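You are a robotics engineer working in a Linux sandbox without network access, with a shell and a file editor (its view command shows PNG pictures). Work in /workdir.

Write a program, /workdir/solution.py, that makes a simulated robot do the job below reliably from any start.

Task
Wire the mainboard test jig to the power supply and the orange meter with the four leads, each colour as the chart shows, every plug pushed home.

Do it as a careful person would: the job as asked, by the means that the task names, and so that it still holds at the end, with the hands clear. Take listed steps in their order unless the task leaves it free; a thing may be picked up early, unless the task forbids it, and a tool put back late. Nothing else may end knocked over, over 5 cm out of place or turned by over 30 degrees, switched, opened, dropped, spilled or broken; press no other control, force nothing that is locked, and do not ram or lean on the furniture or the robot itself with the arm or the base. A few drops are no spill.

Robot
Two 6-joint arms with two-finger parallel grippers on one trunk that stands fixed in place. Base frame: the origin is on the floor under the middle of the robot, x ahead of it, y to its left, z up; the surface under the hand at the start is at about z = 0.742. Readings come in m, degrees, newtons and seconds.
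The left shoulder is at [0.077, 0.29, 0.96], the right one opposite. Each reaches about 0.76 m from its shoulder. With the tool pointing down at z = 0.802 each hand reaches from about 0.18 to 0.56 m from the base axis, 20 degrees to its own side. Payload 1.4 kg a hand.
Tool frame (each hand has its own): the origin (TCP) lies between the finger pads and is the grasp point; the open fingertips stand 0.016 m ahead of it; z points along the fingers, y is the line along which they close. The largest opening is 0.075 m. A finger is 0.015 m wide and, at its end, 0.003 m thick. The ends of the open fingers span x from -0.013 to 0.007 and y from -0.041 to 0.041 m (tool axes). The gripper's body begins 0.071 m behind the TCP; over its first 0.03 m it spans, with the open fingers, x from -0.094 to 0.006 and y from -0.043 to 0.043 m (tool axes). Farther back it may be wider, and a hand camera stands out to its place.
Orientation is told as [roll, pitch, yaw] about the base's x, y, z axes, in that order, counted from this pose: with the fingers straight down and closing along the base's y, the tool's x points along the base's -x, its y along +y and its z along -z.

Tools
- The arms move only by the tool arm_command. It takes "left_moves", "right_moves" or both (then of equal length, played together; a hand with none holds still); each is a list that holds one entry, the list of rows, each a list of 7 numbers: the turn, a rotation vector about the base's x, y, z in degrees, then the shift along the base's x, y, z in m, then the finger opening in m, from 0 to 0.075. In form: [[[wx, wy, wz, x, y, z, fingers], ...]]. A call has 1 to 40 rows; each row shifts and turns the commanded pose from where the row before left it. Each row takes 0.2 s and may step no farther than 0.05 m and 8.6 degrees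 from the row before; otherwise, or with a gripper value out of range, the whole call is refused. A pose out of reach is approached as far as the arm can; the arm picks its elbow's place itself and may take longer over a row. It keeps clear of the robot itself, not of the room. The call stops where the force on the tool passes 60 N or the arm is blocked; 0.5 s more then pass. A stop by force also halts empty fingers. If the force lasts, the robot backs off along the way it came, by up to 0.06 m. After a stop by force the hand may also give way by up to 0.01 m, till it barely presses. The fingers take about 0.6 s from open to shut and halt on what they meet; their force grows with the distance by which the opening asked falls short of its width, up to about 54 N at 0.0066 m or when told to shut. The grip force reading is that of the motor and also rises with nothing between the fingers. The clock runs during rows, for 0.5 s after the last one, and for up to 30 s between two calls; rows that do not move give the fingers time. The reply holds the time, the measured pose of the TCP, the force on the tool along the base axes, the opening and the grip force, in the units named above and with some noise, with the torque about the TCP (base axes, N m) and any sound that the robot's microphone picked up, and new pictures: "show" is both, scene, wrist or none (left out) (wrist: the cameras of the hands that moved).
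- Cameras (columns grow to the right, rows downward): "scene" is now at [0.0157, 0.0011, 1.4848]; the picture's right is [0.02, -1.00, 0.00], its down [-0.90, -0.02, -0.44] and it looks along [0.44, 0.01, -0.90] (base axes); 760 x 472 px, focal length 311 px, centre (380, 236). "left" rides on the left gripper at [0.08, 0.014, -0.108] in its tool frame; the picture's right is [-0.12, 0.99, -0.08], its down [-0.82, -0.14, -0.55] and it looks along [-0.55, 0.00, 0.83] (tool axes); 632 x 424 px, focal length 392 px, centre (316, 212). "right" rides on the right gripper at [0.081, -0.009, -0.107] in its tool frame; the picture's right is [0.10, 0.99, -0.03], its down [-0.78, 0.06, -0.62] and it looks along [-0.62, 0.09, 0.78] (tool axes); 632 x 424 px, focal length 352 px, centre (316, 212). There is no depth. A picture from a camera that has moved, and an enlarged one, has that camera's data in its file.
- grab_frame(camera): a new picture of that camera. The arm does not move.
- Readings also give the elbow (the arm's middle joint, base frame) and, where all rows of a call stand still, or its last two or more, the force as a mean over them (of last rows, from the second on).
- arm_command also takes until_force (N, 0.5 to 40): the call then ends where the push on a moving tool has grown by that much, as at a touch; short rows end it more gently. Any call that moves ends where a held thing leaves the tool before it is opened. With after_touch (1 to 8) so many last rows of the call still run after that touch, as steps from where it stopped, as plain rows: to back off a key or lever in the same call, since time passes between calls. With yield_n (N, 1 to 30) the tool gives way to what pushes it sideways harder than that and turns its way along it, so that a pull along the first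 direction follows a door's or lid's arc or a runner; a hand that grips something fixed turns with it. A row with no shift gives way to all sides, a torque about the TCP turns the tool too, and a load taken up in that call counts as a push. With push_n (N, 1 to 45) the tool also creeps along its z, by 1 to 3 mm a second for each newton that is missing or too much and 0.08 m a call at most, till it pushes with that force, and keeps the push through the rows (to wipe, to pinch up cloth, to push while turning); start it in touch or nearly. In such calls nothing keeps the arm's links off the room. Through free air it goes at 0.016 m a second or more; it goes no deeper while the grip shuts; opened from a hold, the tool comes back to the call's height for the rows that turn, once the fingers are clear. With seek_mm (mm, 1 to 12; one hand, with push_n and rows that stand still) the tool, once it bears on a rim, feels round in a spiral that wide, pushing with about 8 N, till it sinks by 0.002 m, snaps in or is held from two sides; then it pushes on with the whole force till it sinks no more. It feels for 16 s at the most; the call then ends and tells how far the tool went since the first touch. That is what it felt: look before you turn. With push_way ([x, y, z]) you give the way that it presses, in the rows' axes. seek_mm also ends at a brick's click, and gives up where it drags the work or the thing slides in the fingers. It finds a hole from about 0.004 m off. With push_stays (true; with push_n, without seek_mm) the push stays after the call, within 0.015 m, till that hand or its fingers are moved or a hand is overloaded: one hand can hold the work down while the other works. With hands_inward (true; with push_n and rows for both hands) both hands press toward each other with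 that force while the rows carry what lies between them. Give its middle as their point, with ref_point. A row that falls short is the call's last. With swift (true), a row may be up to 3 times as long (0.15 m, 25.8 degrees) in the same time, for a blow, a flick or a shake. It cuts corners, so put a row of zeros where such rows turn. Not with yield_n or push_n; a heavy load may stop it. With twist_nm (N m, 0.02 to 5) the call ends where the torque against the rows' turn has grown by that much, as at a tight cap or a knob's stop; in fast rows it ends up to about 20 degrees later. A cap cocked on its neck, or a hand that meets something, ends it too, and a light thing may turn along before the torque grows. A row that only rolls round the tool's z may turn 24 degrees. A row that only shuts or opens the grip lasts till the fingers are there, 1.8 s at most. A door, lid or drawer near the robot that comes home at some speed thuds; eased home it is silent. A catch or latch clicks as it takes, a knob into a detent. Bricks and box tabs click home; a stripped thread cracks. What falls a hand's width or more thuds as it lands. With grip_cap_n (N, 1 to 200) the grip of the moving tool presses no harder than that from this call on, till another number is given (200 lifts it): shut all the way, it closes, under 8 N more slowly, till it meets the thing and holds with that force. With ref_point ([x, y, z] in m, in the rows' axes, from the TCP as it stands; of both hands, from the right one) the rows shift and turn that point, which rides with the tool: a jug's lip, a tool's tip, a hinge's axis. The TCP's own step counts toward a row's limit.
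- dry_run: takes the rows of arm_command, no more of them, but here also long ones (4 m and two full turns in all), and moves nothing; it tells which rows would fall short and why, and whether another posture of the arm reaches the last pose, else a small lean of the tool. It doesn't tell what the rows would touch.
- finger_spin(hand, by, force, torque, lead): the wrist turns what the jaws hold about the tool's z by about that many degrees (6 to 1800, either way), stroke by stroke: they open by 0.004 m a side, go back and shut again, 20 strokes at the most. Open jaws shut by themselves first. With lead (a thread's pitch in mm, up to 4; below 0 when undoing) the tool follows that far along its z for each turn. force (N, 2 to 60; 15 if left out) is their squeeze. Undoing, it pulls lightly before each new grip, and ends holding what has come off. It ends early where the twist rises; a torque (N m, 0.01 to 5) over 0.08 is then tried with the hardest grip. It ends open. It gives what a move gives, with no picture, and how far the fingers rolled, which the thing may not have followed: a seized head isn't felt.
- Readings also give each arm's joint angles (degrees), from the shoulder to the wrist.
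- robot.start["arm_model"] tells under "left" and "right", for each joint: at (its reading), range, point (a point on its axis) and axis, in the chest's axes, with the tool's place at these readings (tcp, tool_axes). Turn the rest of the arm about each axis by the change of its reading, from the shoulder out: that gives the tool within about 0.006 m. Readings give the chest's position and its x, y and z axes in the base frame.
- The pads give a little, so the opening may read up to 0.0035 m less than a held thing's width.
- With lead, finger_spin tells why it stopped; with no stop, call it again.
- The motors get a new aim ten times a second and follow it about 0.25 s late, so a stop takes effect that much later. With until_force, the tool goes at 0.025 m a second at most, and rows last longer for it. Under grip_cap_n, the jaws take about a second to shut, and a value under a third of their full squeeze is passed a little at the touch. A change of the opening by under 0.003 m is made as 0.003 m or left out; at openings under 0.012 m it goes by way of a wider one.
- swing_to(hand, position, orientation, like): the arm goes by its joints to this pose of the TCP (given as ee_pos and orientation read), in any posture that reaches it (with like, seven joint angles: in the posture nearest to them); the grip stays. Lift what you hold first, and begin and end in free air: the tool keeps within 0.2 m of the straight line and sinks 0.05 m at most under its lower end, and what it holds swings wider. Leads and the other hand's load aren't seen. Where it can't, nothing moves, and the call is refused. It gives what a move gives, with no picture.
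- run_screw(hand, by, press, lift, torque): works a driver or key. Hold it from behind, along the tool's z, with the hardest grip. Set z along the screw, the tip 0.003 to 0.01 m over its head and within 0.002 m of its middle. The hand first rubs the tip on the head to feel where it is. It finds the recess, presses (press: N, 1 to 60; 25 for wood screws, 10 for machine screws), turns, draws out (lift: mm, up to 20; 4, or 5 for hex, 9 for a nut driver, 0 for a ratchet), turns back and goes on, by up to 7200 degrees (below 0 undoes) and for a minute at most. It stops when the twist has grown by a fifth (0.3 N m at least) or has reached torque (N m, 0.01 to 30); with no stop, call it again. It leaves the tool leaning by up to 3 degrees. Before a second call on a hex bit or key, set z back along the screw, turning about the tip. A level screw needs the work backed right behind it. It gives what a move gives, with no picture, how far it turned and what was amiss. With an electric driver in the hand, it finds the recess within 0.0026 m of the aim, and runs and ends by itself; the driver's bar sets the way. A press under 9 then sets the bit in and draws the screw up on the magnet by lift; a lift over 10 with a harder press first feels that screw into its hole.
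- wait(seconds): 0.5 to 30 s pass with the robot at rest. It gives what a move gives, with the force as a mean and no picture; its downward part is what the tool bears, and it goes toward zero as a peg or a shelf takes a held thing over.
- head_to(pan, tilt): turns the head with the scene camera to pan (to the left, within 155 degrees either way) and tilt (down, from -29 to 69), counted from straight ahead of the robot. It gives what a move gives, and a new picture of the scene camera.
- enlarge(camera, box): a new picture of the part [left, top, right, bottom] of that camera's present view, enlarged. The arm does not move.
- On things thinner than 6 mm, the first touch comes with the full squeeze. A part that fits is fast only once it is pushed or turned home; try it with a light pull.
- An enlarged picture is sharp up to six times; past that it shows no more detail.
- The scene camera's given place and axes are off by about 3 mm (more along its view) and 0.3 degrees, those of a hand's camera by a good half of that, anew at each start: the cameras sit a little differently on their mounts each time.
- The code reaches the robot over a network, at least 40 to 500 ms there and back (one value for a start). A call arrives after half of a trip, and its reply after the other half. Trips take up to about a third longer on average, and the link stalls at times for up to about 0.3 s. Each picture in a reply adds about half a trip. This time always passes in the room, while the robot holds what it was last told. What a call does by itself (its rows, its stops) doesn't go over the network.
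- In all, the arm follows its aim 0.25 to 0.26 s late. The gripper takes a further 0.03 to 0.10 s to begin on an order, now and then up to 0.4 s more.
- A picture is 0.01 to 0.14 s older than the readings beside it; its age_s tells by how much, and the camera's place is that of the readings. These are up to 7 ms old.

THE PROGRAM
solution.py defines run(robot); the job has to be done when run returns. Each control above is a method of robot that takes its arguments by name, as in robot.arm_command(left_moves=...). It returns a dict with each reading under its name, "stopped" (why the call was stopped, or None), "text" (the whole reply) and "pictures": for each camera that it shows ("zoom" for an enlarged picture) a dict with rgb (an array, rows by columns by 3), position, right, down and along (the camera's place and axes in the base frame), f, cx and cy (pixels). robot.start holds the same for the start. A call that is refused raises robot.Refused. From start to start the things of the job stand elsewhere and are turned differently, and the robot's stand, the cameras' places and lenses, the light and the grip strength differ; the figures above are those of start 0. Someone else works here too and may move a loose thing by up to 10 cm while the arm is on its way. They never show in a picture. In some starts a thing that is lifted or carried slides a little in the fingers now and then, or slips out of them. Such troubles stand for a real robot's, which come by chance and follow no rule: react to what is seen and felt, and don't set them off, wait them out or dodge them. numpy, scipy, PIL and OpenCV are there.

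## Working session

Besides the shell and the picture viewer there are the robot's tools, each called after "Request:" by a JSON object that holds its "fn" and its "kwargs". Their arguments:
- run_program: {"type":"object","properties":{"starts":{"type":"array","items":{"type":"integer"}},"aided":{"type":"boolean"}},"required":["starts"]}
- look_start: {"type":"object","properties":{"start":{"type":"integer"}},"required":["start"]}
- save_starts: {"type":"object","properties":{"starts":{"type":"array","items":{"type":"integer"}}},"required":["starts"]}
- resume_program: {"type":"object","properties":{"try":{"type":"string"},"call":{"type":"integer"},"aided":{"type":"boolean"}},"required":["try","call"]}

Start 0 reads:
time: 0.0
left_ee_pos: [0.3032, 0.1361, 1.0021]
left_orientation: [-0.1, 0.5, -0.4]
left_wrist_force: [0.4, 0.4, -1.5]
left_wrist_torque: [-0.02, 0.02, 0.0]
left_grip_width: 0.075
left_grip_force: 0.1
left_joint angles: [29.6, 13.5, 0.0, 84.6, 82.4, 89.7, 29.2]
left_elbow: [0.1311, 0.26, 1.2171]
right_ee_pos: [0.3116, -0.1196, 0.9712]
right_orientation: [0.4, -0.1, 0.3]
right_wrist_force: [-1.0, -1.0, -0.2]
right_wrist_torque: [0.01, 0.0, 0.0]
right_grip_width: 0.075
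right_grip_force: 0.0
right_joint angles: [31.3, 16.0, 0.0, 88.2, 75.5, 89.7, 31.0]
right_elbow: [0.139, -0.2521, 1.2143]
chest position: [-0.0002, 0.0002, 0.96]
chest axes: [[1.0, 0.0001, 0.0], [-0.0001, 1.0, 0.0], [0.0, 0.0, 1.0]]
head pan, tilt: [1.1, 64.2]
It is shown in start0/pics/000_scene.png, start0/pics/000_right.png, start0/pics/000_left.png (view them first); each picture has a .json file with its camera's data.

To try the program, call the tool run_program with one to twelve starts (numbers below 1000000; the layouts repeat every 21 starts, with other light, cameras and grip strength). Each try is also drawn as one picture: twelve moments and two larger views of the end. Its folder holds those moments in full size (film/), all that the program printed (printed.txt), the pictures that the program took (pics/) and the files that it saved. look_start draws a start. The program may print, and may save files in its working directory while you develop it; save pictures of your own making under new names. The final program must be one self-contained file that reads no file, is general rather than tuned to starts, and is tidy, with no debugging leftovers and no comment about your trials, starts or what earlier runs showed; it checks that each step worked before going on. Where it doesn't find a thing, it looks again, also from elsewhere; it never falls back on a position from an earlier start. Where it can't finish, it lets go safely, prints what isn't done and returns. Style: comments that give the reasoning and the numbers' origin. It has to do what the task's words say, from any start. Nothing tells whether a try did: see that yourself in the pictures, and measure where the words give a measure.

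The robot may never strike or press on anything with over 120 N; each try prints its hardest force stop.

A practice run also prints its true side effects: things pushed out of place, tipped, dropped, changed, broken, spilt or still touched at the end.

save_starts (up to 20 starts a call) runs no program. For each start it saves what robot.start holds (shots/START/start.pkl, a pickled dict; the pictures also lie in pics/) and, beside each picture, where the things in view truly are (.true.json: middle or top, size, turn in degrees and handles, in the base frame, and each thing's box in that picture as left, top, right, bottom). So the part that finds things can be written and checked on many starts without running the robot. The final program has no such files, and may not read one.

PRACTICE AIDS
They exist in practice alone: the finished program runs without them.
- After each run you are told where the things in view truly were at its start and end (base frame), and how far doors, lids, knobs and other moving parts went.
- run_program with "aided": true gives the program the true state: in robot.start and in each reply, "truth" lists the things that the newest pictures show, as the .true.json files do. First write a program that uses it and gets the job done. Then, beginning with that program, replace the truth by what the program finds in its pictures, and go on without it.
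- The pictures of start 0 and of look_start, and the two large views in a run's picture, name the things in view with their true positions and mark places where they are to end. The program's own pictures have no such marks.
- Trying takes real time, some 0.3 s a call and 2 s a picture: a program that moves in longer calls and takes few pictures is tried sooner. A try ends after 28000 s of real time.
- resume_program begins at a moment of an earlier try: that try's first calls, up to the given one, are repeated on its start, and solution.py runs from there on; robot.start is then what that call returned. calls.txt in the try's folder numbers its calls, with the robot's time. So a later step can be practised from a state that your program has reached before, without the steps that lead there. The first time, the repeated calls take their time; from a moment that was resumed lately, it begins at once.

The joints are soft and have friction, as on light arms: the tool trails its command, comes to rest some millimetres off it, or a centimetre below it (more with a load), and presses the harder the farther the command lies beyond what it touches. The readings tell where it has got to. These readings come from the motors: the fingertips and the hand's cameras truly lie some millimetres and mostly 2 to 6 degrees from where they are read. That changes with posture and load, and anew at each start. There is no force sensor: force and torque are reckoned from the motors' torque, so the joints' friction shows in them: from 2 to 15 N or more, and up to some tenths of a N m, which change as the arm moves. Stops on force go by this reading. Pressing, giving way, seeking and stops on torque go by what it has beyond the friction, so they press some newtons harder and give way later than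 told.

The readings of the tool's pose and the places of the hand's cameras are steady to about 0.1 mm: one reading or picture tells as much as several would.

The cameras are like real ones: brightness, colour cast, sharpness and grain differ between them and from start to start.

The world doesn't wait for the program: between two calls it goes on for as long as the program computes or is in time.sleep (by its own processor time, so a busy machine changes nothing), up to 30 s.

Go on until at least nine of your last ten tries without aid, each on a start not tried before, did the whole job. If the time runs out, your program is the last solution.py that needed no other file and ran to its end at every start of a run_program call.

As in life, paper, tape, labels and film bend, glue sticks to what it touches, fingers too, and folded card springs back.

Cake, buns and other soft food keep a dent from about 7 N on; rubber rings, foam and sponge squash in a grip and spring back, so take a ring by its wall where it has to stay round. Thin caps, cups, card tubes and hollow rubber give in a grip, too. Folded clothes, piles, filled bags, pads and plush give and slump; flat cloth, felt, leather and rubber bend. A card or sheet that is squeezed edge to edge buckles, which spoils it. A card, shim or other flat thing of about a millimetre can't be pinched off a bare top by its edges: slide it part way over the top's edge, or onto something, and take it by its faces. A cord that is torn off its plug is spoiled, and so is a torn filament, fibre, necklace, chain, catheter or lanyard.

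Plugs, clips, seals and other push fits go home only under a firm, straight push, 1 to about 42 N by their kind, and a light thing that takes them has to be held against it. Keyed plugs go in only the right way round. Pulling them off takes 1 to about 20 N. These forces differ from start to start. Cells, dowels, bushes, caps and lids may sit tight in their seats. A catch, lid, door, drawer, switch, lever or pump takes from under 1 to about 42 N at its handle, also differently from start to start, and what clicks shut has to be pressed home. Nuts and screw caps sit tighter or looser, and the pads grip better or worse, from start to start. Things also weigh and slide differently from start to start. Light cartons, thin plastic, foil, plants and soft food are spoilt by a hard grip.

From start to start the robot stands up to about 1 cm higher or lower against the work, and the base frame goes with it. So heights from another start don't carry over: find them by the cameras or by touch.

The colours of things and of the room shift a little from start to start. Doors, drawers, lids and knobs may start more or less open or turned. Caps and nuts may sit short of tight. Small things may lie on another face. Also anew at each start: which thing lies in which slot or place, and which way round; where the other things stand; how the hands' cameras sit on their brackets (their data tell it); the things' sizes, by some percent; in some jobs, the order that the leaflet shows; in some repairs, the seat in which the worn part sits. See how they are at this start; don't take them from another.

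```bash
cd /workdir && ls -laR . | head -50 && cat start0/pics/*.json; nproc; free -g; python3 -c "import cv2, scipy, numpy; print(cv2.__version__, scipy.__version__, numpy.__version__)"
```

```text
.:
total 16
drwxr-xr-x  4 agent agent 4096 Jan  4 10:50 .
drwxr-xr-x 22 root  root  4096 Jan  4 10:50 ..
drwxr-xr-x  2 agent agent 4096 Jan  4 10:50 pics
drwxr-xr-x  3 agent agent 4096 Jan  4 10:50 start0

./pics:
total 8
drwxr-xr-x 2 agent agent 4096 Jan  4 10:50 .
drwxr-xr-x 4 agent agent 4096 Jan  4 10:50 ..

./start0:
total 12
drwxr-xr-x 3 agent agent 4096 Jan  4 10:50 .
drwxr-xr-x 4 agent agent 4096 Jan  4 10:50 ..
drwxr-xr-x 2 agent agent 4096 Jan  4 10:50 pics

./start0/pics:
total 1204
drwxr-xr-x 2 agent agent   4096 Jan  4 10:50 .
drwxr-xr-x 3 agent agent   4096 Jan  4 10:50 ..
-rw-r--r-- 1 agent agent    199 Jan  1  1970 000_left.json
-rw-r--r-- 1 agent agent 347653 Jan  1  1970 000_left.png
-rw-r--r-- 1 agent agent    195 Jan  1  1970 000_right.json
-rw-r--r-- 1 agent agent 388537 Jan  1  1970 000_right.png
-rw-r--r-- 1 agent agent    195 Jan  1  1970 000_scene.json
-rw-r--r-- 1 agent agent 471118 Jan  1  1970 000_scene.png
{"position": [0.2246, 0.1507, 1.1105], "right": [0.1246, 0.9889, 0.0805], "down": [0.8277, -0.1483, 0.5414], "along": [0.5473, -0.0008, -0.8369], "f": 391.7, "cx": 316.0, "cy": 212.0, "age_s": 0.065}{"position": [0.2302, -0.1311, 1.0777], "right": [-0.103, 0.994, 0.0385], "down": [0.781, 0.0569, 0.6219], "along": [0.616, 0.0941, -0.7822], "f": 351.9, "cx": 316.0, "cy": 212.0, "age_s": 0.088}{"position": [0.0157, 0.0011, 1.4848], "right": [0.0185, -0.9998, 0.0], "down": [-0.9, -0.0167, -0.4356], "along": [0.4355, 0.0081, -0.9001], "f": 311.2, "cx": 380.0, "cy": 236.0, "age_s": 0.071}2
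               total        used        free      shared  buff/cache   available
Mem:               3           0           3           0           0           3
Swap:              0           0           0
4.12.0 1.16.1 2.3.5
```

View /workdir/start0/pics/000_scene.png

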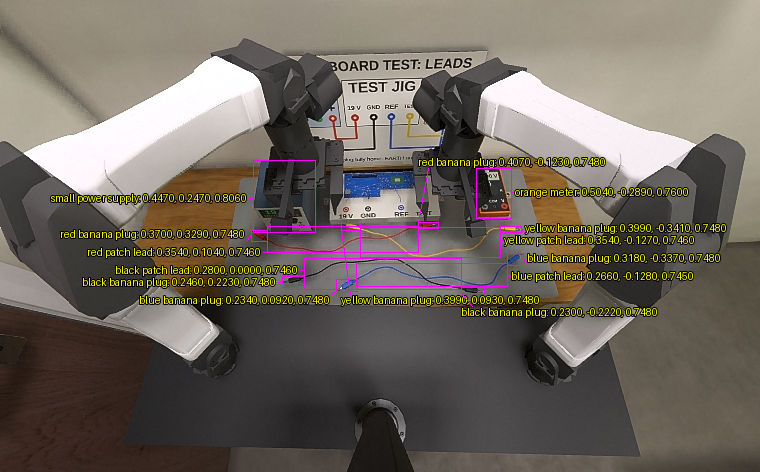

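View /workdir/start0/pics/000_right.png

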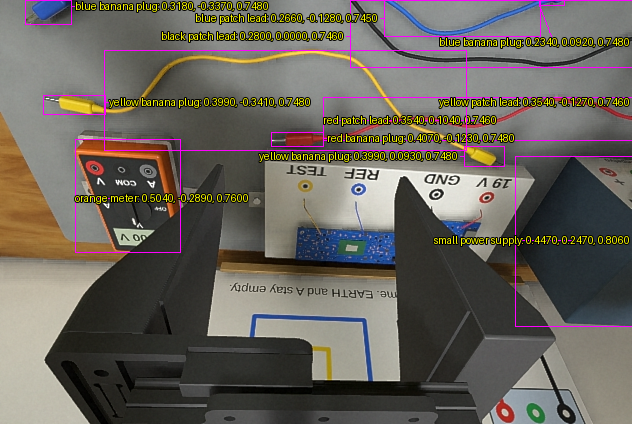

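View /workdir/start0/pics/000_left.png

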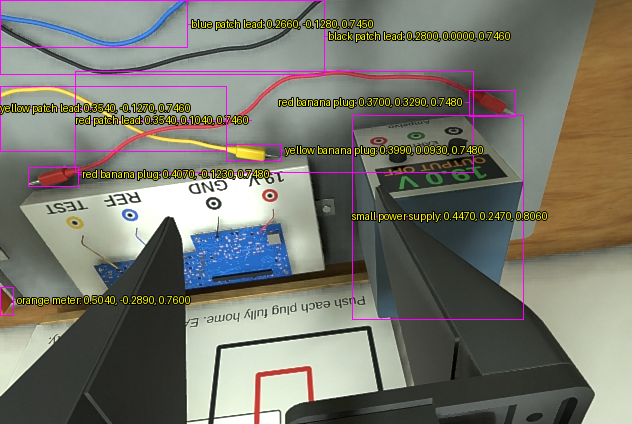

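Request:
{"fn": "save_starts", "kwargs": {"starts": [0,1,2,3,4,5,6,7,8,9,10]}}

```text
shots/0: start.pkl, pics/000_scene.true.json, pics/000_right.true.json, pics/000_left.true.json
shots/1: start.pkl, pics/000_scene.true.json, pics/000_right.true.json, pics/000_left.true.json
shots/2: start.pkl, pics/000_scene.true.json, pics/000_right.true.json, pics/000_left.true.json
shots/3: start.pkl, pics/000_scene.true.json, pics/000_right.true.json, pics/000_left.true.json
shots/4: start.pkl, pics/000_scene.true.json, pics/000_right.true.json, pics/000_left.true.json
shots/5: start.pkl, pics/000_scene.true.json, pics/000_right.true.json, pics/000_left.true.json
shots/6: start.pkl, pics/000_scene.true.json, pics/000_right.true.json, pics/000_left.true.json
shots/7: start.pkl, pics/000_scene.true.json, pics/000_right.true.json, pics/000_left.true.json
shots/8: start.pkl, pics/000_scene.true.json, pics/000_right.true.json, pics/000_left.true.json
shots/9: start.pkl, pics/000_scene.true.json, pics/000_right.true.json, pics/000_left.true.json
shots/10: start.pkl, pics/000_scene.true.json, pics/000_right.true.json, pics/000_left.true.json
```

```bash
cd /workdir && ls -R shots/0; cat shots/0/pics/000_scene.true.json; echo; python3 -c "
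import pickle
d=pickle.load(open('shots/0/start.pkl','rb'))
for k,v in d.items():
    if k=='pictures':
        for c,p in v.items():
            print(c,{a:(b.shape if hasattr(b,'shape') and a=='rgb' else b) for a,b in p.items()})
    else: print(k,repr(v))
"
```

```text
shots/0:
pics
start.pkl

shots/0/pics:
000_left.json
000_left.png
000_left.true.json
000_right.json
000_right.png
000_right.true.json
000_scene.json
000_scene.png
000_scene.true.json
{"time_s": 0.0, "things": [{"name": "red patch lead", "centre": [0.354, 0.104, 0.746], "corners": [[0.401, -0.094, 0.748], [0.401, -0.094, 0.748], [0.355, 0.303, 0.748], [0.355, 0.303, 0.748]], "top_z": 0.748, "box": [267, 226, 418, 252]}, {"name": "red banana plug", "centre": [0.37, 0.329, 0.748], "size": [0.012, 0.012, 0.045], "yaw": -29.0, "tilt": 90, "foot_top_z": [0.742, 0.754], "box": [251, 230, 267, 241]}, {"name": "red banana plug", "centre": [0.407, -0.123, 0.748], "size": [0.012, 0.012, 0.045], "yaw": 12.0, "tilt": 90, "foot_top_z": [0.742, 0.754], "box": [418, 222, 438, 228]}, {"name": "yellow patch lead", "centre": [0.354, -0.127, 0.746], "corners": [[0.401, -0.311, 0.748], [0.391, 0.063, 0.748], [0.391, 0.063, 0.748], [0.401, -0.311, 0.748]], "top_z": 0.751, "box": [360, 227, 500, 257]}, {"name": "yellow banana plug", "centre": [0.399, 0.093, 0.748], "size": [0.012, 0.012, 0.045], "yaw": -15.0, "tilt": 90, "foot_top_z": [0.742, 0.754], "box": [341, 223, 360, 230]}, {"name": "yellow banana plug", "centre": [0.399, -0.341, 0.748], "size": [0.012, 0.012, 0.045], "yaw": -5.0, "tilt": 90, "foot_top_z": [0.742, 0.754], "box": [500, 226, 521, 232]}, {"name": "black patch lead", "centre": [0.28, 0.0, 0.746], "corners": [[0.235, -0.192, 0.748], [0.255, 0.194, 0.748], [0.255, 0.194, 0.748], [0.235, -0.192, 0.748]], "top_z":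 0.748, "box": [304, 258, 461, 289]}, {"name": "black banana plug", "centre": [0.246, 0.223, 0.748], "size": [0.012, 0.012, 0.045], "yaw": 17.0, "tilt": 90, "foot_top_z": [0.742, 0.754], "box": [282, 276, 304, 283]}, {"name": "black banana plug", "centre": [0.23, -0.222, 0.748], "size": [0.012, 0.012, 0.045], "yaw": -9.0, "tilt": 90, "foot_top_z": [0.742, 0.754], "box": [461, 287, 484, 293]}, {"name": "blue patch lead", "centre": [0.266, -0.128, 0.745], "corners": [[0.301, -0.312, 0.748], [0.25, 0.067, 0.748], [0.25, 0.067, 0.748], [0.253, -0.27, 0.744]], "top_z": 0.748, "box": [356, 263, 507, 286]}, {"name": "blue banana plug", "centre": [0.234, 0.092, 0.748], "size": [0.012, 0.012, 0.045], "yaw": 33.0, "tilt": 90, "foot_top_z": [0.742, 0.754], "box": [336, 279, 357, 291]}, {"name": "blue banana plug", "centre": [0.318, -0.337, 0.748], "size": [0.012, 0.012, 0.045], "yaw": 33.0, "tilt": 90, "foot_top_z": [0.742, 0.754], "box": [507, 253, 523, 265]}, {"name": "small power supply", "centre": [0.447, 0.247, 0.806], "size": [0.113, 0.15, 0.126], "yaw": -87.0, "tilt": 0, "foot_top_z": [0.743, 0.869], "box": [253, 160, 315, 232]}, {"name": "orange meter", "centre": [0.504, -0.289, 0.76], "size": [0.084, 0.146, 0.036], "yaw": -86.0, "tilt": 0, "foot_top_z": [0.743, 0.778], "box": [476, 168, 511, 218]}]}
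stopped None
text 'time: 0.0\nleft_ee_pos: [0.3032, 0.1361, 1.0021]\nleft_orientation: [-0.1, 0.5, -0.4]\nleft_wrist_force: [0.4, 0.4, -1.5]\nleft_wrist_torque: [-0.02, 0.02, 0.0]\nleft_grip_width: 0.075\nleft_grip_force: 0.1\nleft_joint angles: [29.6, 13.5, 0.0, 84.6, 82.4, 89.7, 29.2]\nleft_elbow: [0.1311, 0.26, 1.2171]\nright_ee_pos: [0.3116, -0.1196, 0.9712]\nright_orientation: [0.4, -0.1, 0.3]\nright_wrist_force: [-1.0, -1.0, -0.2]\nright_wrist_torque: [0.01, 0.0, 0.0]\nright_grip_width: 0.075\nright_grip_force: 0.0\nright_joint angles: [31.3, 16.0, 0.0, 88.2, 75.5, 89.7, 31.0]\nright_elbow: [0.139, -0.2521, 1.2143]\nchest position: [-0.0002, 0.0002, 0.96]\nchest axes: [[1.0, 0.0001, 0.0], [-0.0001, 1.0, 0.0], [0.0, 0.0, 1.0]]\nhead pan, tilt: [1.1, 64.2]'
time 0.0
left_ee_pos [0.3032, 0.1361, 1.0021]
left_orientation [-0.1, 0.5, -0.4]
left_wrist_force [0.4, 0.4, -1.5]
left_wrist_torque [-0.02, 0.02, 0.0]
left_grip_width 0.075
left_grip_force 0.1
left_joint angles [29.6, 13.5, 0.0, 84.6, 82.4, 89.7, 29.2]
left_elbow [0.1311, 0.26, 1.2171]
right_ee_pos [0.3116, -0.1196, 0.9712]
right_orientation [0.4, -0.1, 0.3]
right_wrist_force [-1.0, -1.0, -0.2]
right_wrist_torque [0.01, 0.0, 0.0]
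right_grip_width 0.075
right_grip_force 0.0
right_joint angles [31.3, 16.0, 0.0, 88.2, 75.5, 89.7, 31.0]
right_elbow [0.139, -0.2521, 1.2143]
chest position [-0.0002, 0.0002, 0.96]
chest axes [[1.0, 0.0001, 0.0], [-0.0001, 1.0, 0.0], [0.0, 0.0, 1.0]]
head pan, tilt [1.1, 64.2]
scene {'position': array([1.5700e-02, 1.1000e-03, 1.4848e+00]), 'right': array([ 0.0185, -0.9998,  0.    ]), 'down': array([-0.9   , -0.0167, -0.4356]), 'along': array([ 0.4355,  0.0081, -0.9001]), 'f': 311.2, 'cx': 380.0, 'cy': 236.0, 'age_s': 0.071, 'rgb': (472, 760, 3)}
right {'position': array([ 0.2302, -0.1311,  1.0777]), 'right': array([-0.103 ,  0.994 ,  0.0385]), 'down': array([0.781 , 0.0569, 0.6219]), 'along': array([ 0.616 ,  0.0941, -0.7822]), 'f': 351.9, 'cx': 316.0, 'cy': 212.0, 'age_s': 0.088, 'rgb': (424, 632, 3)}
left {'position': array([0.2246, 0.1507, 1.1105]), 'right': array([0.1246, 0.9889, 0.0805]), 'down': array([ 0.8277, -0.1483,  0.5414]), 'along': array([ 5.473e-01, -8.000e-04, -8.369e-01]), 'f': 391.7, 'cx': 316.0, 'cy': 212.0, 'age_s': 0.065, 'rgb': (424, 632, 3)}
arm_model {'left': {'at': [29.63, 13.46, 0.0, 84.58, 82.35, 89.71, 29.2], 'range': [[-148.0, 173.0], [-88.0, 118.0], [0.0, 0.0], [2.0, 175.0], [-88.0, 88.0], [2.0, 178.0], [-118.0, 118.0]], 'point': [[0.06, 0.3, -0.0409], [0.0774, 0.2901, 0.0], [0.0774, 0.2901, 0.0], [0.1308, 0.2597, 0.2567], [0.3489, 0.1356, 0.2819], [0.3828, 0.1164, 0.2076], [0.3482, 0.1359, 0.1726]], 'axis': [[0.0, 0.0, -1.0], [0.4944, 0.8692, 0.0], [0.0, 0.0, 0.0], [0.4944, 0.8692, 0.0], [0.4944, 0.8692, 0.0], [0.8692, -0.4944, -0.0069], [0.0085, 0.001, 1.0]], 'slides': [False, False, False, False, False, False, False], 'tcp': [0.3031, 0.1361, 0.042], 'tool_axes': [[-0.9999, 0.0074, 0.0085], [0.0074, 1.0, -0.0011], [-0.0085, -0.001, -1.0]]},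 'right': {'at': [31.3, 16.05, 0.0, 88.2, 75.46, 89.74, 31.0], 'range': [[-148.0, 173.0], [-88.0, 118.0], [0.0, 0.0], [2.0, 175.0], [-88.0, 88.0], [2.0, 178.0], [-118.0, 118.0]], 'point': [[0.06, -0.3, -0.0409], [0.0771, -0.2896, 0.0], [0.0771, -0.2896, 0.0], [0.1394, -0.2517, 0.2537], [0.3549, -0.1206, 0.2516], [0.389, -0.0999, 0.1778], [0.3554, -0.1202, 0.1423]], 'axis': [[0.0, 0.0, 1.0], [-0.5195, 0.8544, 0.0], [0.0, 0.0, 0.0], [-0.5195, 0.8544, 0.0], [-0.5195, 0.8544, 0.0], [-0.8544, -0.5195, -0.0052], [0.0021, 0.0066, -1.0]], 'slides': [False, False, False, False, False, False, False], 'tcp': [0.3117, -0.1196, 0.0112], 'tool_axes': [[-1.0, -0.0053, -0.0022], [-0.0054, 1.0, 0.0065], [0.0021, 0.0066, -1.0]]}}
```

```bash
cd /workdir && mkdir -p view && python3 -c "
import cv2,numpy as np
ims=[cv2.resize(cv2.imread(f'shots/{i}/pics/000_scene.png')[20:330,130:630],None,fx=1.3,fy=1.3,interpolation=cv2.INTER_CUBIC) for i in range(9)]
cv2.imwrite('view/a.png',np.vstack([np.hstack(ims[i*3:i*3+3]) for i in range(3)]))
"
```

```text
(no output)
```

View /workdir/view/a.png

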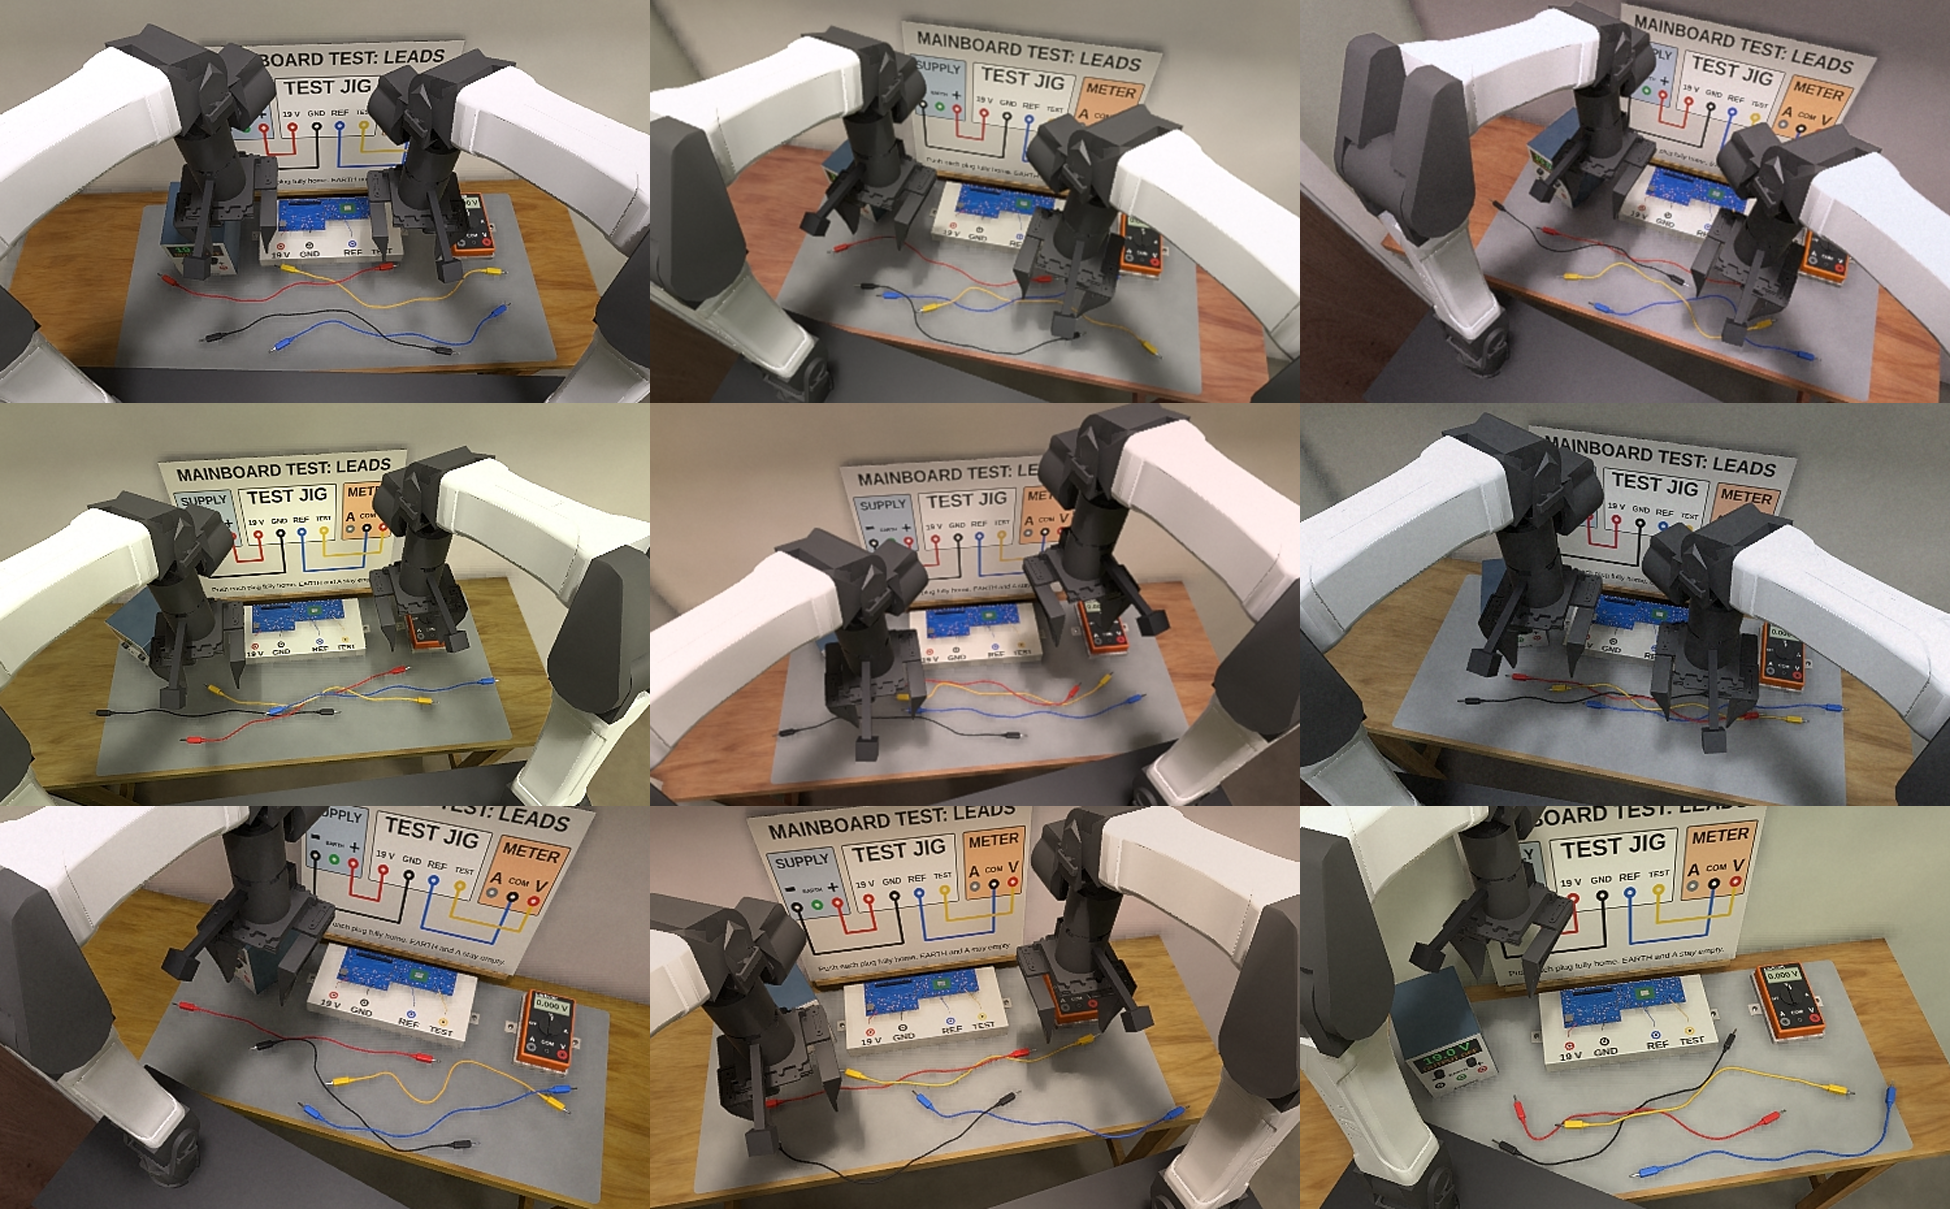

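```bash
cd /workdir && python3 -c "
import json,pickle,numpy as np
for i in range(11):
    d=pickle.load(open(f'shots/{i}/start.pkl','rb'))
    t=json.load(open(f'shots/{i}/pics/000_scene.true.json'))['things']
    print(i,d['left_ee_pos'],d['left_orientation'],d['right_ee_pos'],d['right_orientation'],d['head pan, tilt'],d['chest position'],[ (c,p['f']) for c,p in d['pictures'].items()], d['pictures']['scene']['position'])
    for x in t:
        if 'supply' in x['name'] or 'meter' in x['name']: print('   ',x['name'],x['centre'],x['size'],x['yaw'],x['foot_top_z'])
    print('   ',[(x['name'][:3],x['centre'][:2],x['yaw']) for x in t if 'plug' in x['name']], set(tuple(x['size']) for x in t if 'plug' in x['name']))
"
cat > solution.py <<'EOF'
import numpy as np, pickle
def run(robot):
    s=robot.start
    L=np.array(s['left_ee_pos']);R=np.array(s['right_ee_pos'])
    n=10
    dl=(np.array([0.25,0.55,1.05])-L)/n; dr=(np.array([0.25,-0.55,1.05])-R)/n
    r=robot.arm_command(left_moves=[[[0,0,5,*dl,0.075]]*n],right_moves=[[[0,0,-5,*dr,0.0]]*n],show='both')
    print(r['text'])
    print(r.keys())
    for box in ([230,130,380,240],[320,150,450,240],[440,150,560,240],[230,130,540,320],[270,40,510,180],[330,260,400,304]):
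        r=robot.enlarge(camera='scene',box=box)
        p=r['pictures']['zoom']
        print(r['text'],{k:(v if k!='rgb' else v.shape) for k,v in p.items()})
    r=robot.enlarge(camera='right',box=[216,120,416,260])
    p=r['pictures']['zoom']
    print(r['text'],{k:(v if k!='rgb' else v.shape) for k,v in p.items()})
    print(robot.dry_run(left_moves=[[[0,0,0,0.9,0,0,0.075]]]))
    print([a for a in dir(robot) if not a.startswith('_')])
EOF
```

```text
0 [0.3032, 0.1361, 1.0021] [-0.1, 0.5, -0.4] [0.3116, -0.1196, 0.9712] [0.4, -0.1, 0.3] [1.1, 64.2] [-0.0002, 0.0002, 0.96] [('scene', 311.2), ('right', 351.9), ('left', 391.7)] [1.5700e-02 1.1000e-03 1.4848e+00]
    small power supply [0.447, 0.247, 0.806] [0.113, 0.15, 0.126] -87.0 [0.743, 0.869]
    orange meter [0.504, -0.289, 0.76] [0.084, 0.146, 0.036] -86.0 [0.743, 0.778]
    [('red', [0.37, 0.329], -29.0), ('red', [0.407, -0.123], 12.0), ('yel', [0.399, 0.093], -15.0), ('yel', [0.399, -0.341], -5.0), ('bla', [0.246, 0.223], 17.0), ('bla', [0.23, -0.222], -9.0), ('blu', [0.234, 0.092], 33.0), ('blu', [0.318, -0.337], 33.0)] {(0.012, 0.012, 0.045)}
1 [0.2883, 0.2723, 0.9701] [0.2, -0.5, -0.3] [0.2727, -0.003, 0.9711] [0.4, 0.1, 0.4] [19.7, 62.6] [-0.0003, -0.0, 0.96] [('scene', 316.0), ('right', 345.5), ('left', 358.9)] [0.014  0.0214 1.4867]
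    small power supply [0.508, 0.439, 0.804] [0.109, 0.145, 0.122] -102.0 [0.743, 0.865]
    orange meter [0.566, -0.149, 0.76] [0.081, 0.141, 0.035] -82.0 [0.743, 0.778]
    [('red', [0.345, 0.445], 42.0), ('red', [0.425, 0.009], 23.0), ('yel', [0.281, 0.216], 37.0), ('yel', [0.344, -0.213], -27.0), ('bla', [0.285, 0.352], 16.0), ('bla', [0.326, -0.071], 33.0), ('blu', [0.281, 0.301], 18.0), ('blu', [0.475, -0.118], 31.0)] {(0.011, 0.011, 0.043)}
2 [0.3345, 0.2536, 0.9607] [0.3, -0.1, -0.3] [0.2728, -0.0026, 0.9615] [0.3, 0.1, 0.3] [27.0, 64.2] [0.0, 0.0, 0.96] [('scene', 313.2), ('right', 343.7), ('left', 405.9)] [0.0089 0.028  1.4848]
    small power supply [0.513, 0.42, 0.796] [0.114, 0.151, 0.128] -103.0 [0.732, 0.86]
    orange meter [0.587, -0.148, 0.751] [0.084, 0.147, 0.036] -83.0 [0.732, 0.769]
    [('red', [0.359, 0.404], 9.0), ('red', [0.434, -0.065], 9.0), ('yel', [0.282, 0.304], 25.0), ('yel', [0.373, -0.095], 45.0), ('bla', [0.367, 0.54], -11.0), ('bla', [0.378, 0.092], -4.0), ('blu', [0.254, 0.216], 4.0), ('blu', [0.344, -0.186], 10.0)] {(0.012, 0.012, 0.045)}
3 [0.3088, 0.1266, 0.9671] [-0.5, -0.1, -0.3] [0.3449, -0.1916, 0.9671] [0.5, -0.1, 0.2] [-7.2, 62.1] [0.0, 0.0, 0.96] [('scene', 300.2), ('right', 358.3), ('left', 339.5)] [ 0.0177 -0.0081  1.4871]
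    orange meter [0.532, -0.305, 0.757] [0.081, 0.141, 0.035] -92.0 [0.739, 0.774]
    small power supply [0.543, 0.281, 0.8] [0.109, 0.145, 0.122] -132.0 [0.739, 0.862]
    [('red', [0.31, 0.224], -7.0), ('red', [0.417, -0.227], 9.0), ('yel', [0.421, 0.184], -37.0), ('yel', [0.335, -0.264], -14.0), ('bla', [0.392, 0.41], -7.0), ('bla', [0.336, -0.059], -7.0), ('blu', [0.35, 0.06], 12.0), ('blu', [0.366, -0.41], 0.0)] {(0.011, 0.011, 0.043)}
4 [0.2704, 0.0477, 0.9744] [-0.1, -0.4, -0.3] [0.3061, -0.249, 1.0284] [0.3, 0.0, 0.2] [-15.1, 61.4] [-0.0002, 0.0, 0.9601] [('scene', 304.7), ('right', 347.5), ('left', 421.9)] [ 0.0168 -0.0169  1.488 ]
    small power supply [0.564, 0.124, 0.808] [0.109, 0.145, 0.122] -73.0 [0.747, 0.869]
    orange meter [0.474, -0.433, 0.764] [0.081, 0.141, 0.035] -100.0 [0.747, 0.781]
    [('red', [0.441, 0.111], 0.0), ('red', [0.341, -0.32], 34.0), ('yel', [0.417, 0.039], -15.0), ('yel', [0.349, -0.394], 29.0), ('bla', [0.398, 0.277], -2.0), ('bla', [0.275, -0.168], -17.0), ('blu', [0.383, 0.022], -16.0), ('blu', [0.289, -0.435], 6.0)] {(0.011, 0.011, 0.043)}
5 [0.2918, 0.1613, 1.0189] [-0.5, 0.1, -0.3] [0.2708, -0.0334, 0.9738] [0.5, 0.0, 0.3] [9.7, 60.5] [0.0001, 0.0001, 0.9601] [('scene', 337.7), ('right', 394.1), ('left', 364.4)] [0.0192 0.0112 1.489 ]
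    small power supply [0.536, 0.316, 0.806] [0.108, 0.143, 0.121] -73.0 [0.746, 0.866]
    orange meter [0.537, -0.218, 0.763] [0.08, 0.139, 0.034] -92.0 [0.746, 0.78]
    [('red', [0.406, 0.292], 3.0), ('red', [0.399, -0.17], 15.0), ('yel', [0.393, 0.209], 15.0), ('yel', [0.404, -0.249], 2.0), ('bla', [0.34, 0.364], 10.0), ('bla', [0.435, -0.096], 13.0), ('blu', [0.372, 0.137], -1.0), ('blu', [0.441, -0.324], 2.0)] {(0.011, 0.011, 0.043)}
6 [0.2763, 0.2818, 1.0229] [-0.3, 0.0, -0.3] [0.3061, -0.3799, 0.9579] [-0.4, 0.1, -0.3] [29.1, 64.5] [0.0001, 0.0, 0.9601] [('scene', 359.7), ('right', 392.0), ('left', 382.5)] [0.0076 0.0298 1.4846]
    small power supply [0.502, 0.457, 0.796] [0.115, 0.153, 0.129] -105.0 [0.731, 0.861]
    [('red', [0.329, 0.527], 15.0), ('red', [0.453, 0.068], 15.0), ('yel', [0.33, 0.191], 39.0), ('yel', [0.478, -0.167], -8.0), ('bla', [0.326, 0.349], 47.0), ('bla', [0.336, -0.054], 33.0), ('blu', [0.26, 0.209], -7.0), ('blu', [0.516, -0.167], 36.0)] {(0.012, 0.012, 0.046)}
7 [0.3179, 0.1063, 0.9723] [0.2, -0.3, -0.3] [0.3274, -0.2622, 0.9724] [0.3, -0.2, 0.2] [-17.9, 61.2] [0.0001, 0.0001, 0.96] [('scene', 359.6), ('right', 409.5), ('left', 366.0)] [ 0.0162 -0.0201  1.4882]
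    orange meter [0.548, -0.388, 0.762] [0.086, 0.15, 0.037] -98.0 [0.744, 0.78]
    small power supply [0.628, 0.147, 0.808] [0.116, 0.154, 0.13] -76.0 [0.744, 0.873]
    [('red', [0.48, 0.219], -5.0), ('red', [0.442, -0.255], -4.0), ('yel', [0.499, 0.064], -37.0), ('yel', [0.434, -0.382], 5.0), ('bla', [0.416, 0.215], -62.0), ('bla', [0.362, -0.198], 15.0), ('blu', [0.408, -0.046], -61.0), ('blu', [0.246, -0.466], 9.0)] {(0.012, 0.012, 0.046)}
8 [0.3439, 0.323, 0.9771] [0.3, -0.1, -0.4] [0.3038, -0.3821, 0.9739] [-0.3, 0.4, -0.3] [21.7, 62.9] [0.0001, 0.0, 0.9601] [('scene', 386.9), ('right', 341.9), ('left', 424.5)] [0.0127 0.0233 1.4862]
    small power supply [0.314, 0.451, 0.812] [0.112, 0.149, 0.126] -43.0 [0.749, 0.874]
    [('red', [0.265, 0.306], -46.0), ('red', [0.402, -0.08], 49.0), ('yel', [0.266, 0.217], 22.0), ('yel', [0.486, -0.171], 7.0), ('bla', [0.198, 0.296], -6.0), ('bla', [0.517, 0.025], 83.0), ('blu', [0.237, 0.08], 36.0), ('blu', [0.515, -0.247], 91.0)] {(0.012, 0.012, 0.044)}
9 [0.2684, 0.0494, 0.9674] [-0.4, 0.0, -0.3] [0.2885, -0.1667, 0.9949] [0.3, 0.1, 0.2] [-1.8, 62.3] [-0.0, 0.0001, 0.9601] [('scene', 295.5), ('right', 403.3), ('left', 352.9)] [ 0.0179 -0.0021  1.487 ]
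    orange meter [0.461, -0.387, 0.757] [0.08, 0.139, 0.034] -104.0 [0.739, 0.774]
    small power supply [0.592, 0.193, 0.8] [0.107, 0.143, 0.12] -97.0 [0.739, 0.86]
    [('red', [0.469, 0.262], -13.0), ('red', [0.387, -0.172], -69.0), ('yel', [0.401, 0.019], -5.0), ('yel', [0.36, -0.45], -5.0), ('bla', [0.396, 0.271], -30.0), ('bla', [0.339, -0.169], 0.0), ('blu', [0.35, 0.074], 7.0), ('blu', [0.26, -0.364], -12.0)] {(0.011, 0.011, 0.043)}
10 [0.2565, 0.0935, 1.0143] [-0.3, 0.0, -0.3] [0.3186, -0.1024, 0.9702] [-0.1, -0.3, 0.3] [-0.5, 64.5] [-0.0001, -0.0, 0.9601] [('scene', 369.5), ('right', 378.9), ('left', 367.1)] [ 1.5300e-02 -5.0000e-04  1.4845e+00]
    orange meter [0.536, -0.269, 0.759] [0.085, 0.149, 0.037] -85.0 [0.741, 0.778]
    small power supply [0.482, 0.319, 0.806] [0.115, 0.153, 0.129] -27.0 [0.741, 0.87]
    [('red', [0.324, 0.271], 9.0), ('red', [0.437, -0.141], 49.0), ('yel', [0.421, 0.023], -8.0), ('yel', [0.437, -0.355], 71.0), ('bla', [0.271, 0.361], 6.0), ('bla', [0.325, -0.111], 6.0), ('blu', [0.266, 0.132], 11.0), ('blu', [0.278, -0.303], 41.0)] {(0.012, 0.012, 0.046)}
```

Request:
{"fn": "run_program", "kwargs": {"starts": [0], "aided": true}}

```text
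start 0: the program ran to its end; ended at 4 s after 9 calls; force stops 0; side effects: none; picture: runs/002_start0/film.png
truly, at the start (base frame, m): red patch lead middle [0.354, 0.104, 0.746]; red banana plug middle [0.37, 0.329, 0.748], turned -29.0 degrees; red banana plug middle [0.407, -0.123, 0.748], turned 12.0 degrees; yellow patch lead middle [0.354, -0.127, 0.746]; yellow banana plug middle [0.399, 0.093, 0.748], turned -15.0 degrees; yellow banana plug middle [0.399, -0.341, 0.748], turned -5.0 degrees; black patch lead middle [0.28, 0.0, 0.746]; black banana plug middle [0.246, 0.223, 0.748], turned 17.0 degrees; black banana plug middle [0.23, -0.222, 0.748], turned -9.0 degrees; blue patch lead middle [0.266, -0.128, 0.745]; blue banana plug middle [0.234, 0.092, 0.748], turned 33.0 degrees; blue banana plug middle [0.318, -0.337, 0.748], turned 33.0 degrees; small power supply middle [0.447, 0.247, 0.806], turned -87.0 degrees; orange meter middle [0.504, -0.289, 0.76], turned -86.0 degrees
truly, at the end (base frame, m): red patch lead middle [0.354, 0.104, 0.746]; red banana plug middle [0.37, 0.329, 0.748], turned -29.0 degrees; red banana plug middle [0.407, -0.123, 0.748], turned 12.0 degrees; yellow patch lead middle [0.354, -0.127, 0.746]; yellow banana plug middle [0.399, 0.093, 0.748], turned -15.0 degrees; yellow banana plug middle [0.399, -0.341, 0.748], turned -5.0 degrees; black patch lead middle [0.28, 0.0, 0.746]; black banana plug middle [0.246, 0.223, 0.748], turned 17.0 degrees; black banana plug middle [0.23, -0.222, 0.748], turned -9.0 degrees; blue patch lead middle [0.266, -0.128, 0.745]; blue banana plug middle [0.234, 0.092, 0.748], turned 33.0 degrees; blue banana plug middle [0.318, -0.337, 0.748], turned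 33.0 degrees; small power supply middle [0.447, 0.247, 0.806], turned -87.0 degrees; orange meter middle [0.504, -0.289, 0.76], turned -86.0 degrees
r posture reaches the last pose from here)', 'left hand would fall short': 'row 1 (row 1: joint 4 at its end (1 is at the shoulder); short by 0.875 m and 0.0 degrees; no clear posture reaches the last pose from here)', 'truth': [{'name': 'red patch lead', 'centre': [0.354, 0.104, 0.746], 'corners': [[0.401, -0.094, 0.748], [0.401, -0.094, 0.748], [0.355, 0.303, 0.748], [0.355, 0.303, 0.748]], 'top_z': 0.748}, {'name': 'red banana plug', 'centre': [0.37, 0.329, 0.748], 'size': [0.012, 0.012, 0.045], 'yaw': -29.0, 'tilt': 90, 'foot_top_z': [0.742, 0.754]}, {'name': 'red banana plug', 'centre': [0.407, -0.123, 0.748], 'size': [0.012, 0.012, 0.045], 'yaw': 12.0, 'tilt': 90, 'foot_top_z': [0.742, 0.754]}, {'name': 'yellow patch lead', 'centre': [0.354, -0.127, 0.746], 'corners': [[0.401, -0.311, 0.748], [0.391, 0.063, 0.748], [0.391, 0.063, 0.748], [0.401, -0.311, 0.748]], 'top_z': 0.751}, {'name': 'yellow banana plug', 'centre': [0.399, 0.093, 0.748], 'size': [0.012, 0.012, 0.045], 'yaw': -15.0, 'tilt': 90, 'foot_top_z': [0.742, 0.754]}, {'name': 'yellow banana plug', 'centre': [0.399, -0.341, 0.748], 'size': [0.012, 0.012, 0.045], 'yaw': -5.0, 'tilt': 90, 'foot_top_z': [0.742, 0.754]}, {'name': 'black patch lead', 'centre': [0.28, 0.0, 0.746], 'corners': [[0.235, -0.192, 0.748], [0.255, 0.194, 0.748], [0.255, 0.194, 0.748], [0.235, -0.192, 0.748]], 'top_z': 0.748}, {'name': 'black banana plug', 'centre': [0.246, 0.223, 0.748], 'size': [0.012, 0.012, 0.045], 'yaw': 17.0, 'tilt': 90, 'foot_top_z': [0.742, 0.754]}, {'name': 'black banana plug', 'centre': [0.23, -0.222, 0.748], 'size': [0.012, 0.012, 0.045], 'yaw': -9.0, 'tilt': 90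, 'foot_top_z': [0.742, 0.754]}, {'name': 'blue patch lead', 'centre': [0.266, -0.128, 0.745], 'corners': [[0.301, -0.312, 0.748], [0.25, 0.067, 0.748], [0.25, 0.067, 0.748], [0.253, -0.27, 0.744]], 'top_z': 0.748}, {'name': 'blue banana plug', 'centre': [0.234, 0.092, 0.748], 'size': [0.012, 0.012, 0.045], 'yaw': 33.0, 'tilt': 90, 'foot_top_z': [0.742, 0.754]}, {'name': 'blue banana plug', 'centre': [0.318, -0.337, 0.748], 'size': [0.012, 0.012, 0.045], 'yaw': 33.0, 'tilt': 90, 'foot_top_z': [0.742, 0.754]}, {'name': 'small power supply', 'centre': [0.447, 0.247, 0.806], 'size': [0.113, 0.15, 0.126], 'yaw': -87.0, 'tilt': 0, 'foot_top_z': [0.743, 0.869]}, {'name': 'orange meter', 'centre': [0.504, -0.289, 0.76], 'size': [0.084, 0.146, 0.036], 'yaw': -86.0, 'tilt': 0, 'foot_top_z': [0.743, 0.778]}], 'pictures': {}}
['Refused', 'start']
```

```bash
cd /workdir && ls -R runs/002_start0; cut -c1-700 runs/002_start0/printed.txt; cat runs/002_start0/calls.txt | cut -c1-200
```

```text
runs/002_start0:
calls.txt
film
film.png
pics
printed.txt
solution.py

runs/002_start0/film:
00_0s.png
01_0s.png
02_0s.png
03_2s.png
04_2s.png
05_2s.png
06_2s.png
07_2s.png
08_2s.png
09_4s.png
10_4s.png
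11_4s.png

runs/002_start0/pics:
000_left.json
000_left.png
000_right.json
000_right.png
000_scene.json
000_scene.png
001_left.json
001_left.png
001_right.json
001_right.png
001_scene.json
001_scene.png
002_zoom.json
002_zoom.png
003_zoom.json
003_zoom.png
004_zoom.json
004_zoom.png
005_zoom.json
005_zoom.png
006_zoom.json
006_zoom.png
007_zoom.json
007_zoom.png
008_zoom.json
008_zoom.png
time: 2.2
left_ee_pos: [0.2641, 0.4267, 1.0323]
left_orientation: [0.2, 0.1, 35.0]
left_wrist_force: [-2.8, -2.1, -0.4]
left_wrist_torque: [0.03, 0.02, 0.02]
left_grip_width: 0.075
left_grip_force: 0.1
left_joint angles: [-32.3, 3.7, 0.0, 88.9, 87.6, 90.2, 2.8]
left_elbow: [0.0912, 0.32, 1.223]
left hand out of reach, approached as far as the arm can: row 8 (row 8: joint 4 at its end (1 is at the shoulder); short by 0.041 m and 5.0 degrees)
right_ee_pos: [0.2631, -0.4592, 1.0329]
right_orientation: [0.3, -1.0, -40.0]
right_wrist_force: [-2.4, 3.2, -1.3]
right_wrist_torque: [0.0, -0.06, -0.02]
right_grip_width: 0.0
right_grip_force: 41.7
right_joint angles: [-38.6, 6.7, 0.0, 85.2, 87.0, 89.7, 1.5]
right_elbow: [0.1, -0.3321, 1.2221]
left joints allow a turn about the tool's z of: [110.0, -100.0]
right joints allow a turn about the tool's z of: [0.0, 0.0]
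chest position: [-0.0002, 0.0002, 0.96]
chest axes: [[1.0, 0.0, 0.0], [0.0, 1.0, 0.0], [0.0, 0.0, 1.0]]
head pan, tilt: [1.1, 64.2]
dict_keys(['stopped', 'text', 'time', 'left_ee_pos', 'left_orientation', 'left_wrist_force', 'left_wrist_torque', 'left_grip_width', 'left_grip_force', 'left_joint angles', 'left_elbow', 'left hand out of reach, approached as far as the arm can', 'right_ee_pos', 'right_orientation', 'right_wrist_force', 'right_wrist_torque', 'right_grip_width', 'right_grip_force', 'right_joint angles', 'right_elbow', "left joints allow a turn about the tool's z of", "right joints allow a turn about the tool's z of", 'chest position', 'chest axes', 'head pan, tilt', 'truth', 'pictures'])
4.29 times; it has an f, cx and cy of its own {'position': array([1.5700e-02, 1.1000e-03, 1.4848e+00]), 'right': array([ 0.0185, -0.9998,  0.    ]), 'down': array([-0.9   , -0.0166, -0.4356]), 'along': array([ 0.4355,  0.008 , -0.9001]), 'f': 1335.3, 'cx': 701.8, 'cy': 454.8, 'age_s': 0.074, 'rgb': (472, 760, 3)}
5.24 times; it has an f, cx and cy of its own {'position': array([1.5700e-02, 1.1000e-03, 1.4848e+00]), 'right': array([ 0.0185, -0.9998,  0.    ]), 'down': array([-0.9   , -0.0166, -0.4356]), 'along': array([ 0.4355,  0.0081, -0.9001]), 'f': 1632.0, 'cx': 353.8, 'cy': 451.0, 'age_s': 0.074, 'rgb': (472, 760, 3)}
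5.24 times; it has an f, cx and cy of its own {'position': array([1.5700e-02, 1.1000e-03, 1.4848e+00]), 'right': array([ 0.0185, -0.9998,  0.    ]), 'down': array([-0.9   , -0.0166, -0.4356]), 'along': array([ 0.4355,  0.008 , -0.9001]), 'f': 1632.0, 'cx': -249.3, 'cy': 451.0, 'age_s': 0.063, 'rgb': (472, 760, 3)}
2.45 times; it has an f, cx and cy of its own {'position': array([1.5700e-02, 1.1000e-03, 1.4848e+00]), 'right': array([ 0.0185, -0.9998,  0.    ]), 'down': array([-0.9   , -0.0166, -0.4356]), 'along': array([ 0.4355,  0.008 , -0.9001]), 'f': 762.9, 'cx': 367.7, 'cy': 263.0, 'age_s': 0.076, 'rgb': (472, 760, 3)}
3.17 times; it has an f, cx and cy of its own {'position': array([1.5700e-02, 1.1000e-03, 1.4848e+00]), 'right': array([ 0.0185, -0.9998,  0.    ]), 'down': array([-0.9   , -0.0166, -0.4356]), 'along': array([ 0.4355,  0.008 , -0.9001]), 'f': 985.4, 'cx': 348.3, 'cy': 635.0, 'age_s': 0.066, 'rgb': (472, 760, 3)}
10.73 times; it has an f, cx and cy of its own {'position': array([1.5700e-02, 1.1000e-03, 1.4848e+00]), 'right': array([ 0.0185, -0.9998,  0.    ]), 'down': array([-0.9   , -0.0166, -0.4356]), 'along': array([ 0.4355,  0.008 , -0.9001]), 'f': 3338.1, 'cx': 540.9, 'cy': -257.5, 'age_s': 0.079, 'rgb': (472, 760, 3)}
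3.03 times; it has an f, cx and cy of its own {'position': array([ 0.1926, -0.4154,  1.1385]), 'right': array([0.5633, 0.8254, 0.0367]), 'down': array([ 0.6287, -0.4572,  0.629 ]), 'along': array([ 0.5359, -0.3312, -0.7766]), 'f': 1065.8, 'cx': 316.0, 'cy': 278.6, 'age_s': 0.085, 'rgb': (424, 632, 3)}
{'stopped': None, 'text': 'left hand would fall short: row 1 (row 1: joint 4 at its end (1 is at the shoulder); short by 0.875 m and 0.0 degrees; no clear posture reaches the last pose from here)', 'left hand would fall short': 'row 1 (row 1: joint 4 at its end (1 is at the shoulder); short by 0.875 m and 0.0 degrees; no clear posture reaches the last pose from here)', 'truth': [{'name': 'red patch lead', 'centre': [0.354, 0.104, 0.746], 'corners': [[0.401, -0.094, 0.748], [0.401, -0.094, 0.748], [0.355, 0.303, 0.748], [0.355, 0.303, 0.748]], 'top_z': 0.748}, {'name': 'red banana plug', 'centre': [0.37, 0.329, 0.748], 'size': [0.012, 0.012, 0.045], 'yaw': -29.0, 'tilt': 90, 'foot_top_z': [0.
['Refused', 'start']
1 2.2 s arm_command
2 2.5 s enlarge
3 2.7 s enlarge
4 2.9 s enlarge
5 3.1 s enlarge
6 3.3 s enlarge
7 3.5 s enlarge
8 3.6 s enlarge
9 3.8 s dry_run
```

```bash
cd /workdir && cat > mont.py <<'EOF'
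import sys,cv2,numpy as np
def mont(files,out,cols=2,w=760,h=472):
    ims=[]
    for f in files:
        im=cv2.imread(f) if isinstance(f,str) else f
        s=min(w/im.shape[1],h/im.shape[0])
        if s!=1: im=cv2.resize(im,None,fx=s,fy=s,interpolation=cv2.INTER_AREA if s<1 else cv2.INTER_CUBIC)
        c=np.zeros((h,w,3),np.uint8); c[:im.shape[0],:im.shape[1]]=im[:h,:w]
        if isinstance(f,str): cv2.putText(c,f.split('/')[-1][:-4],(3,12),0,0.45,(255,0,255),1)
        ims.append(c)
    while len(ims)%cols: ims.append(np.zeros((h,w,3),np.uint8))
    cv2.imwrite(out,np.vstack([np.hstack(ims[i:i+cols]) for i in range(0,len(ims),cols)]))
if __name__=='__main__':
    cols,w,h=map(int,sys.argv[1].split(','))
    mont(sys.argv[2:],'view/a.png',cols,w,h)
EOF
P=runs/002_start0/pics; python3 mont.py 2,760,472 $P/001_scene.png $P/00[2-8]_zoom.png
```

```text
(no output)
```

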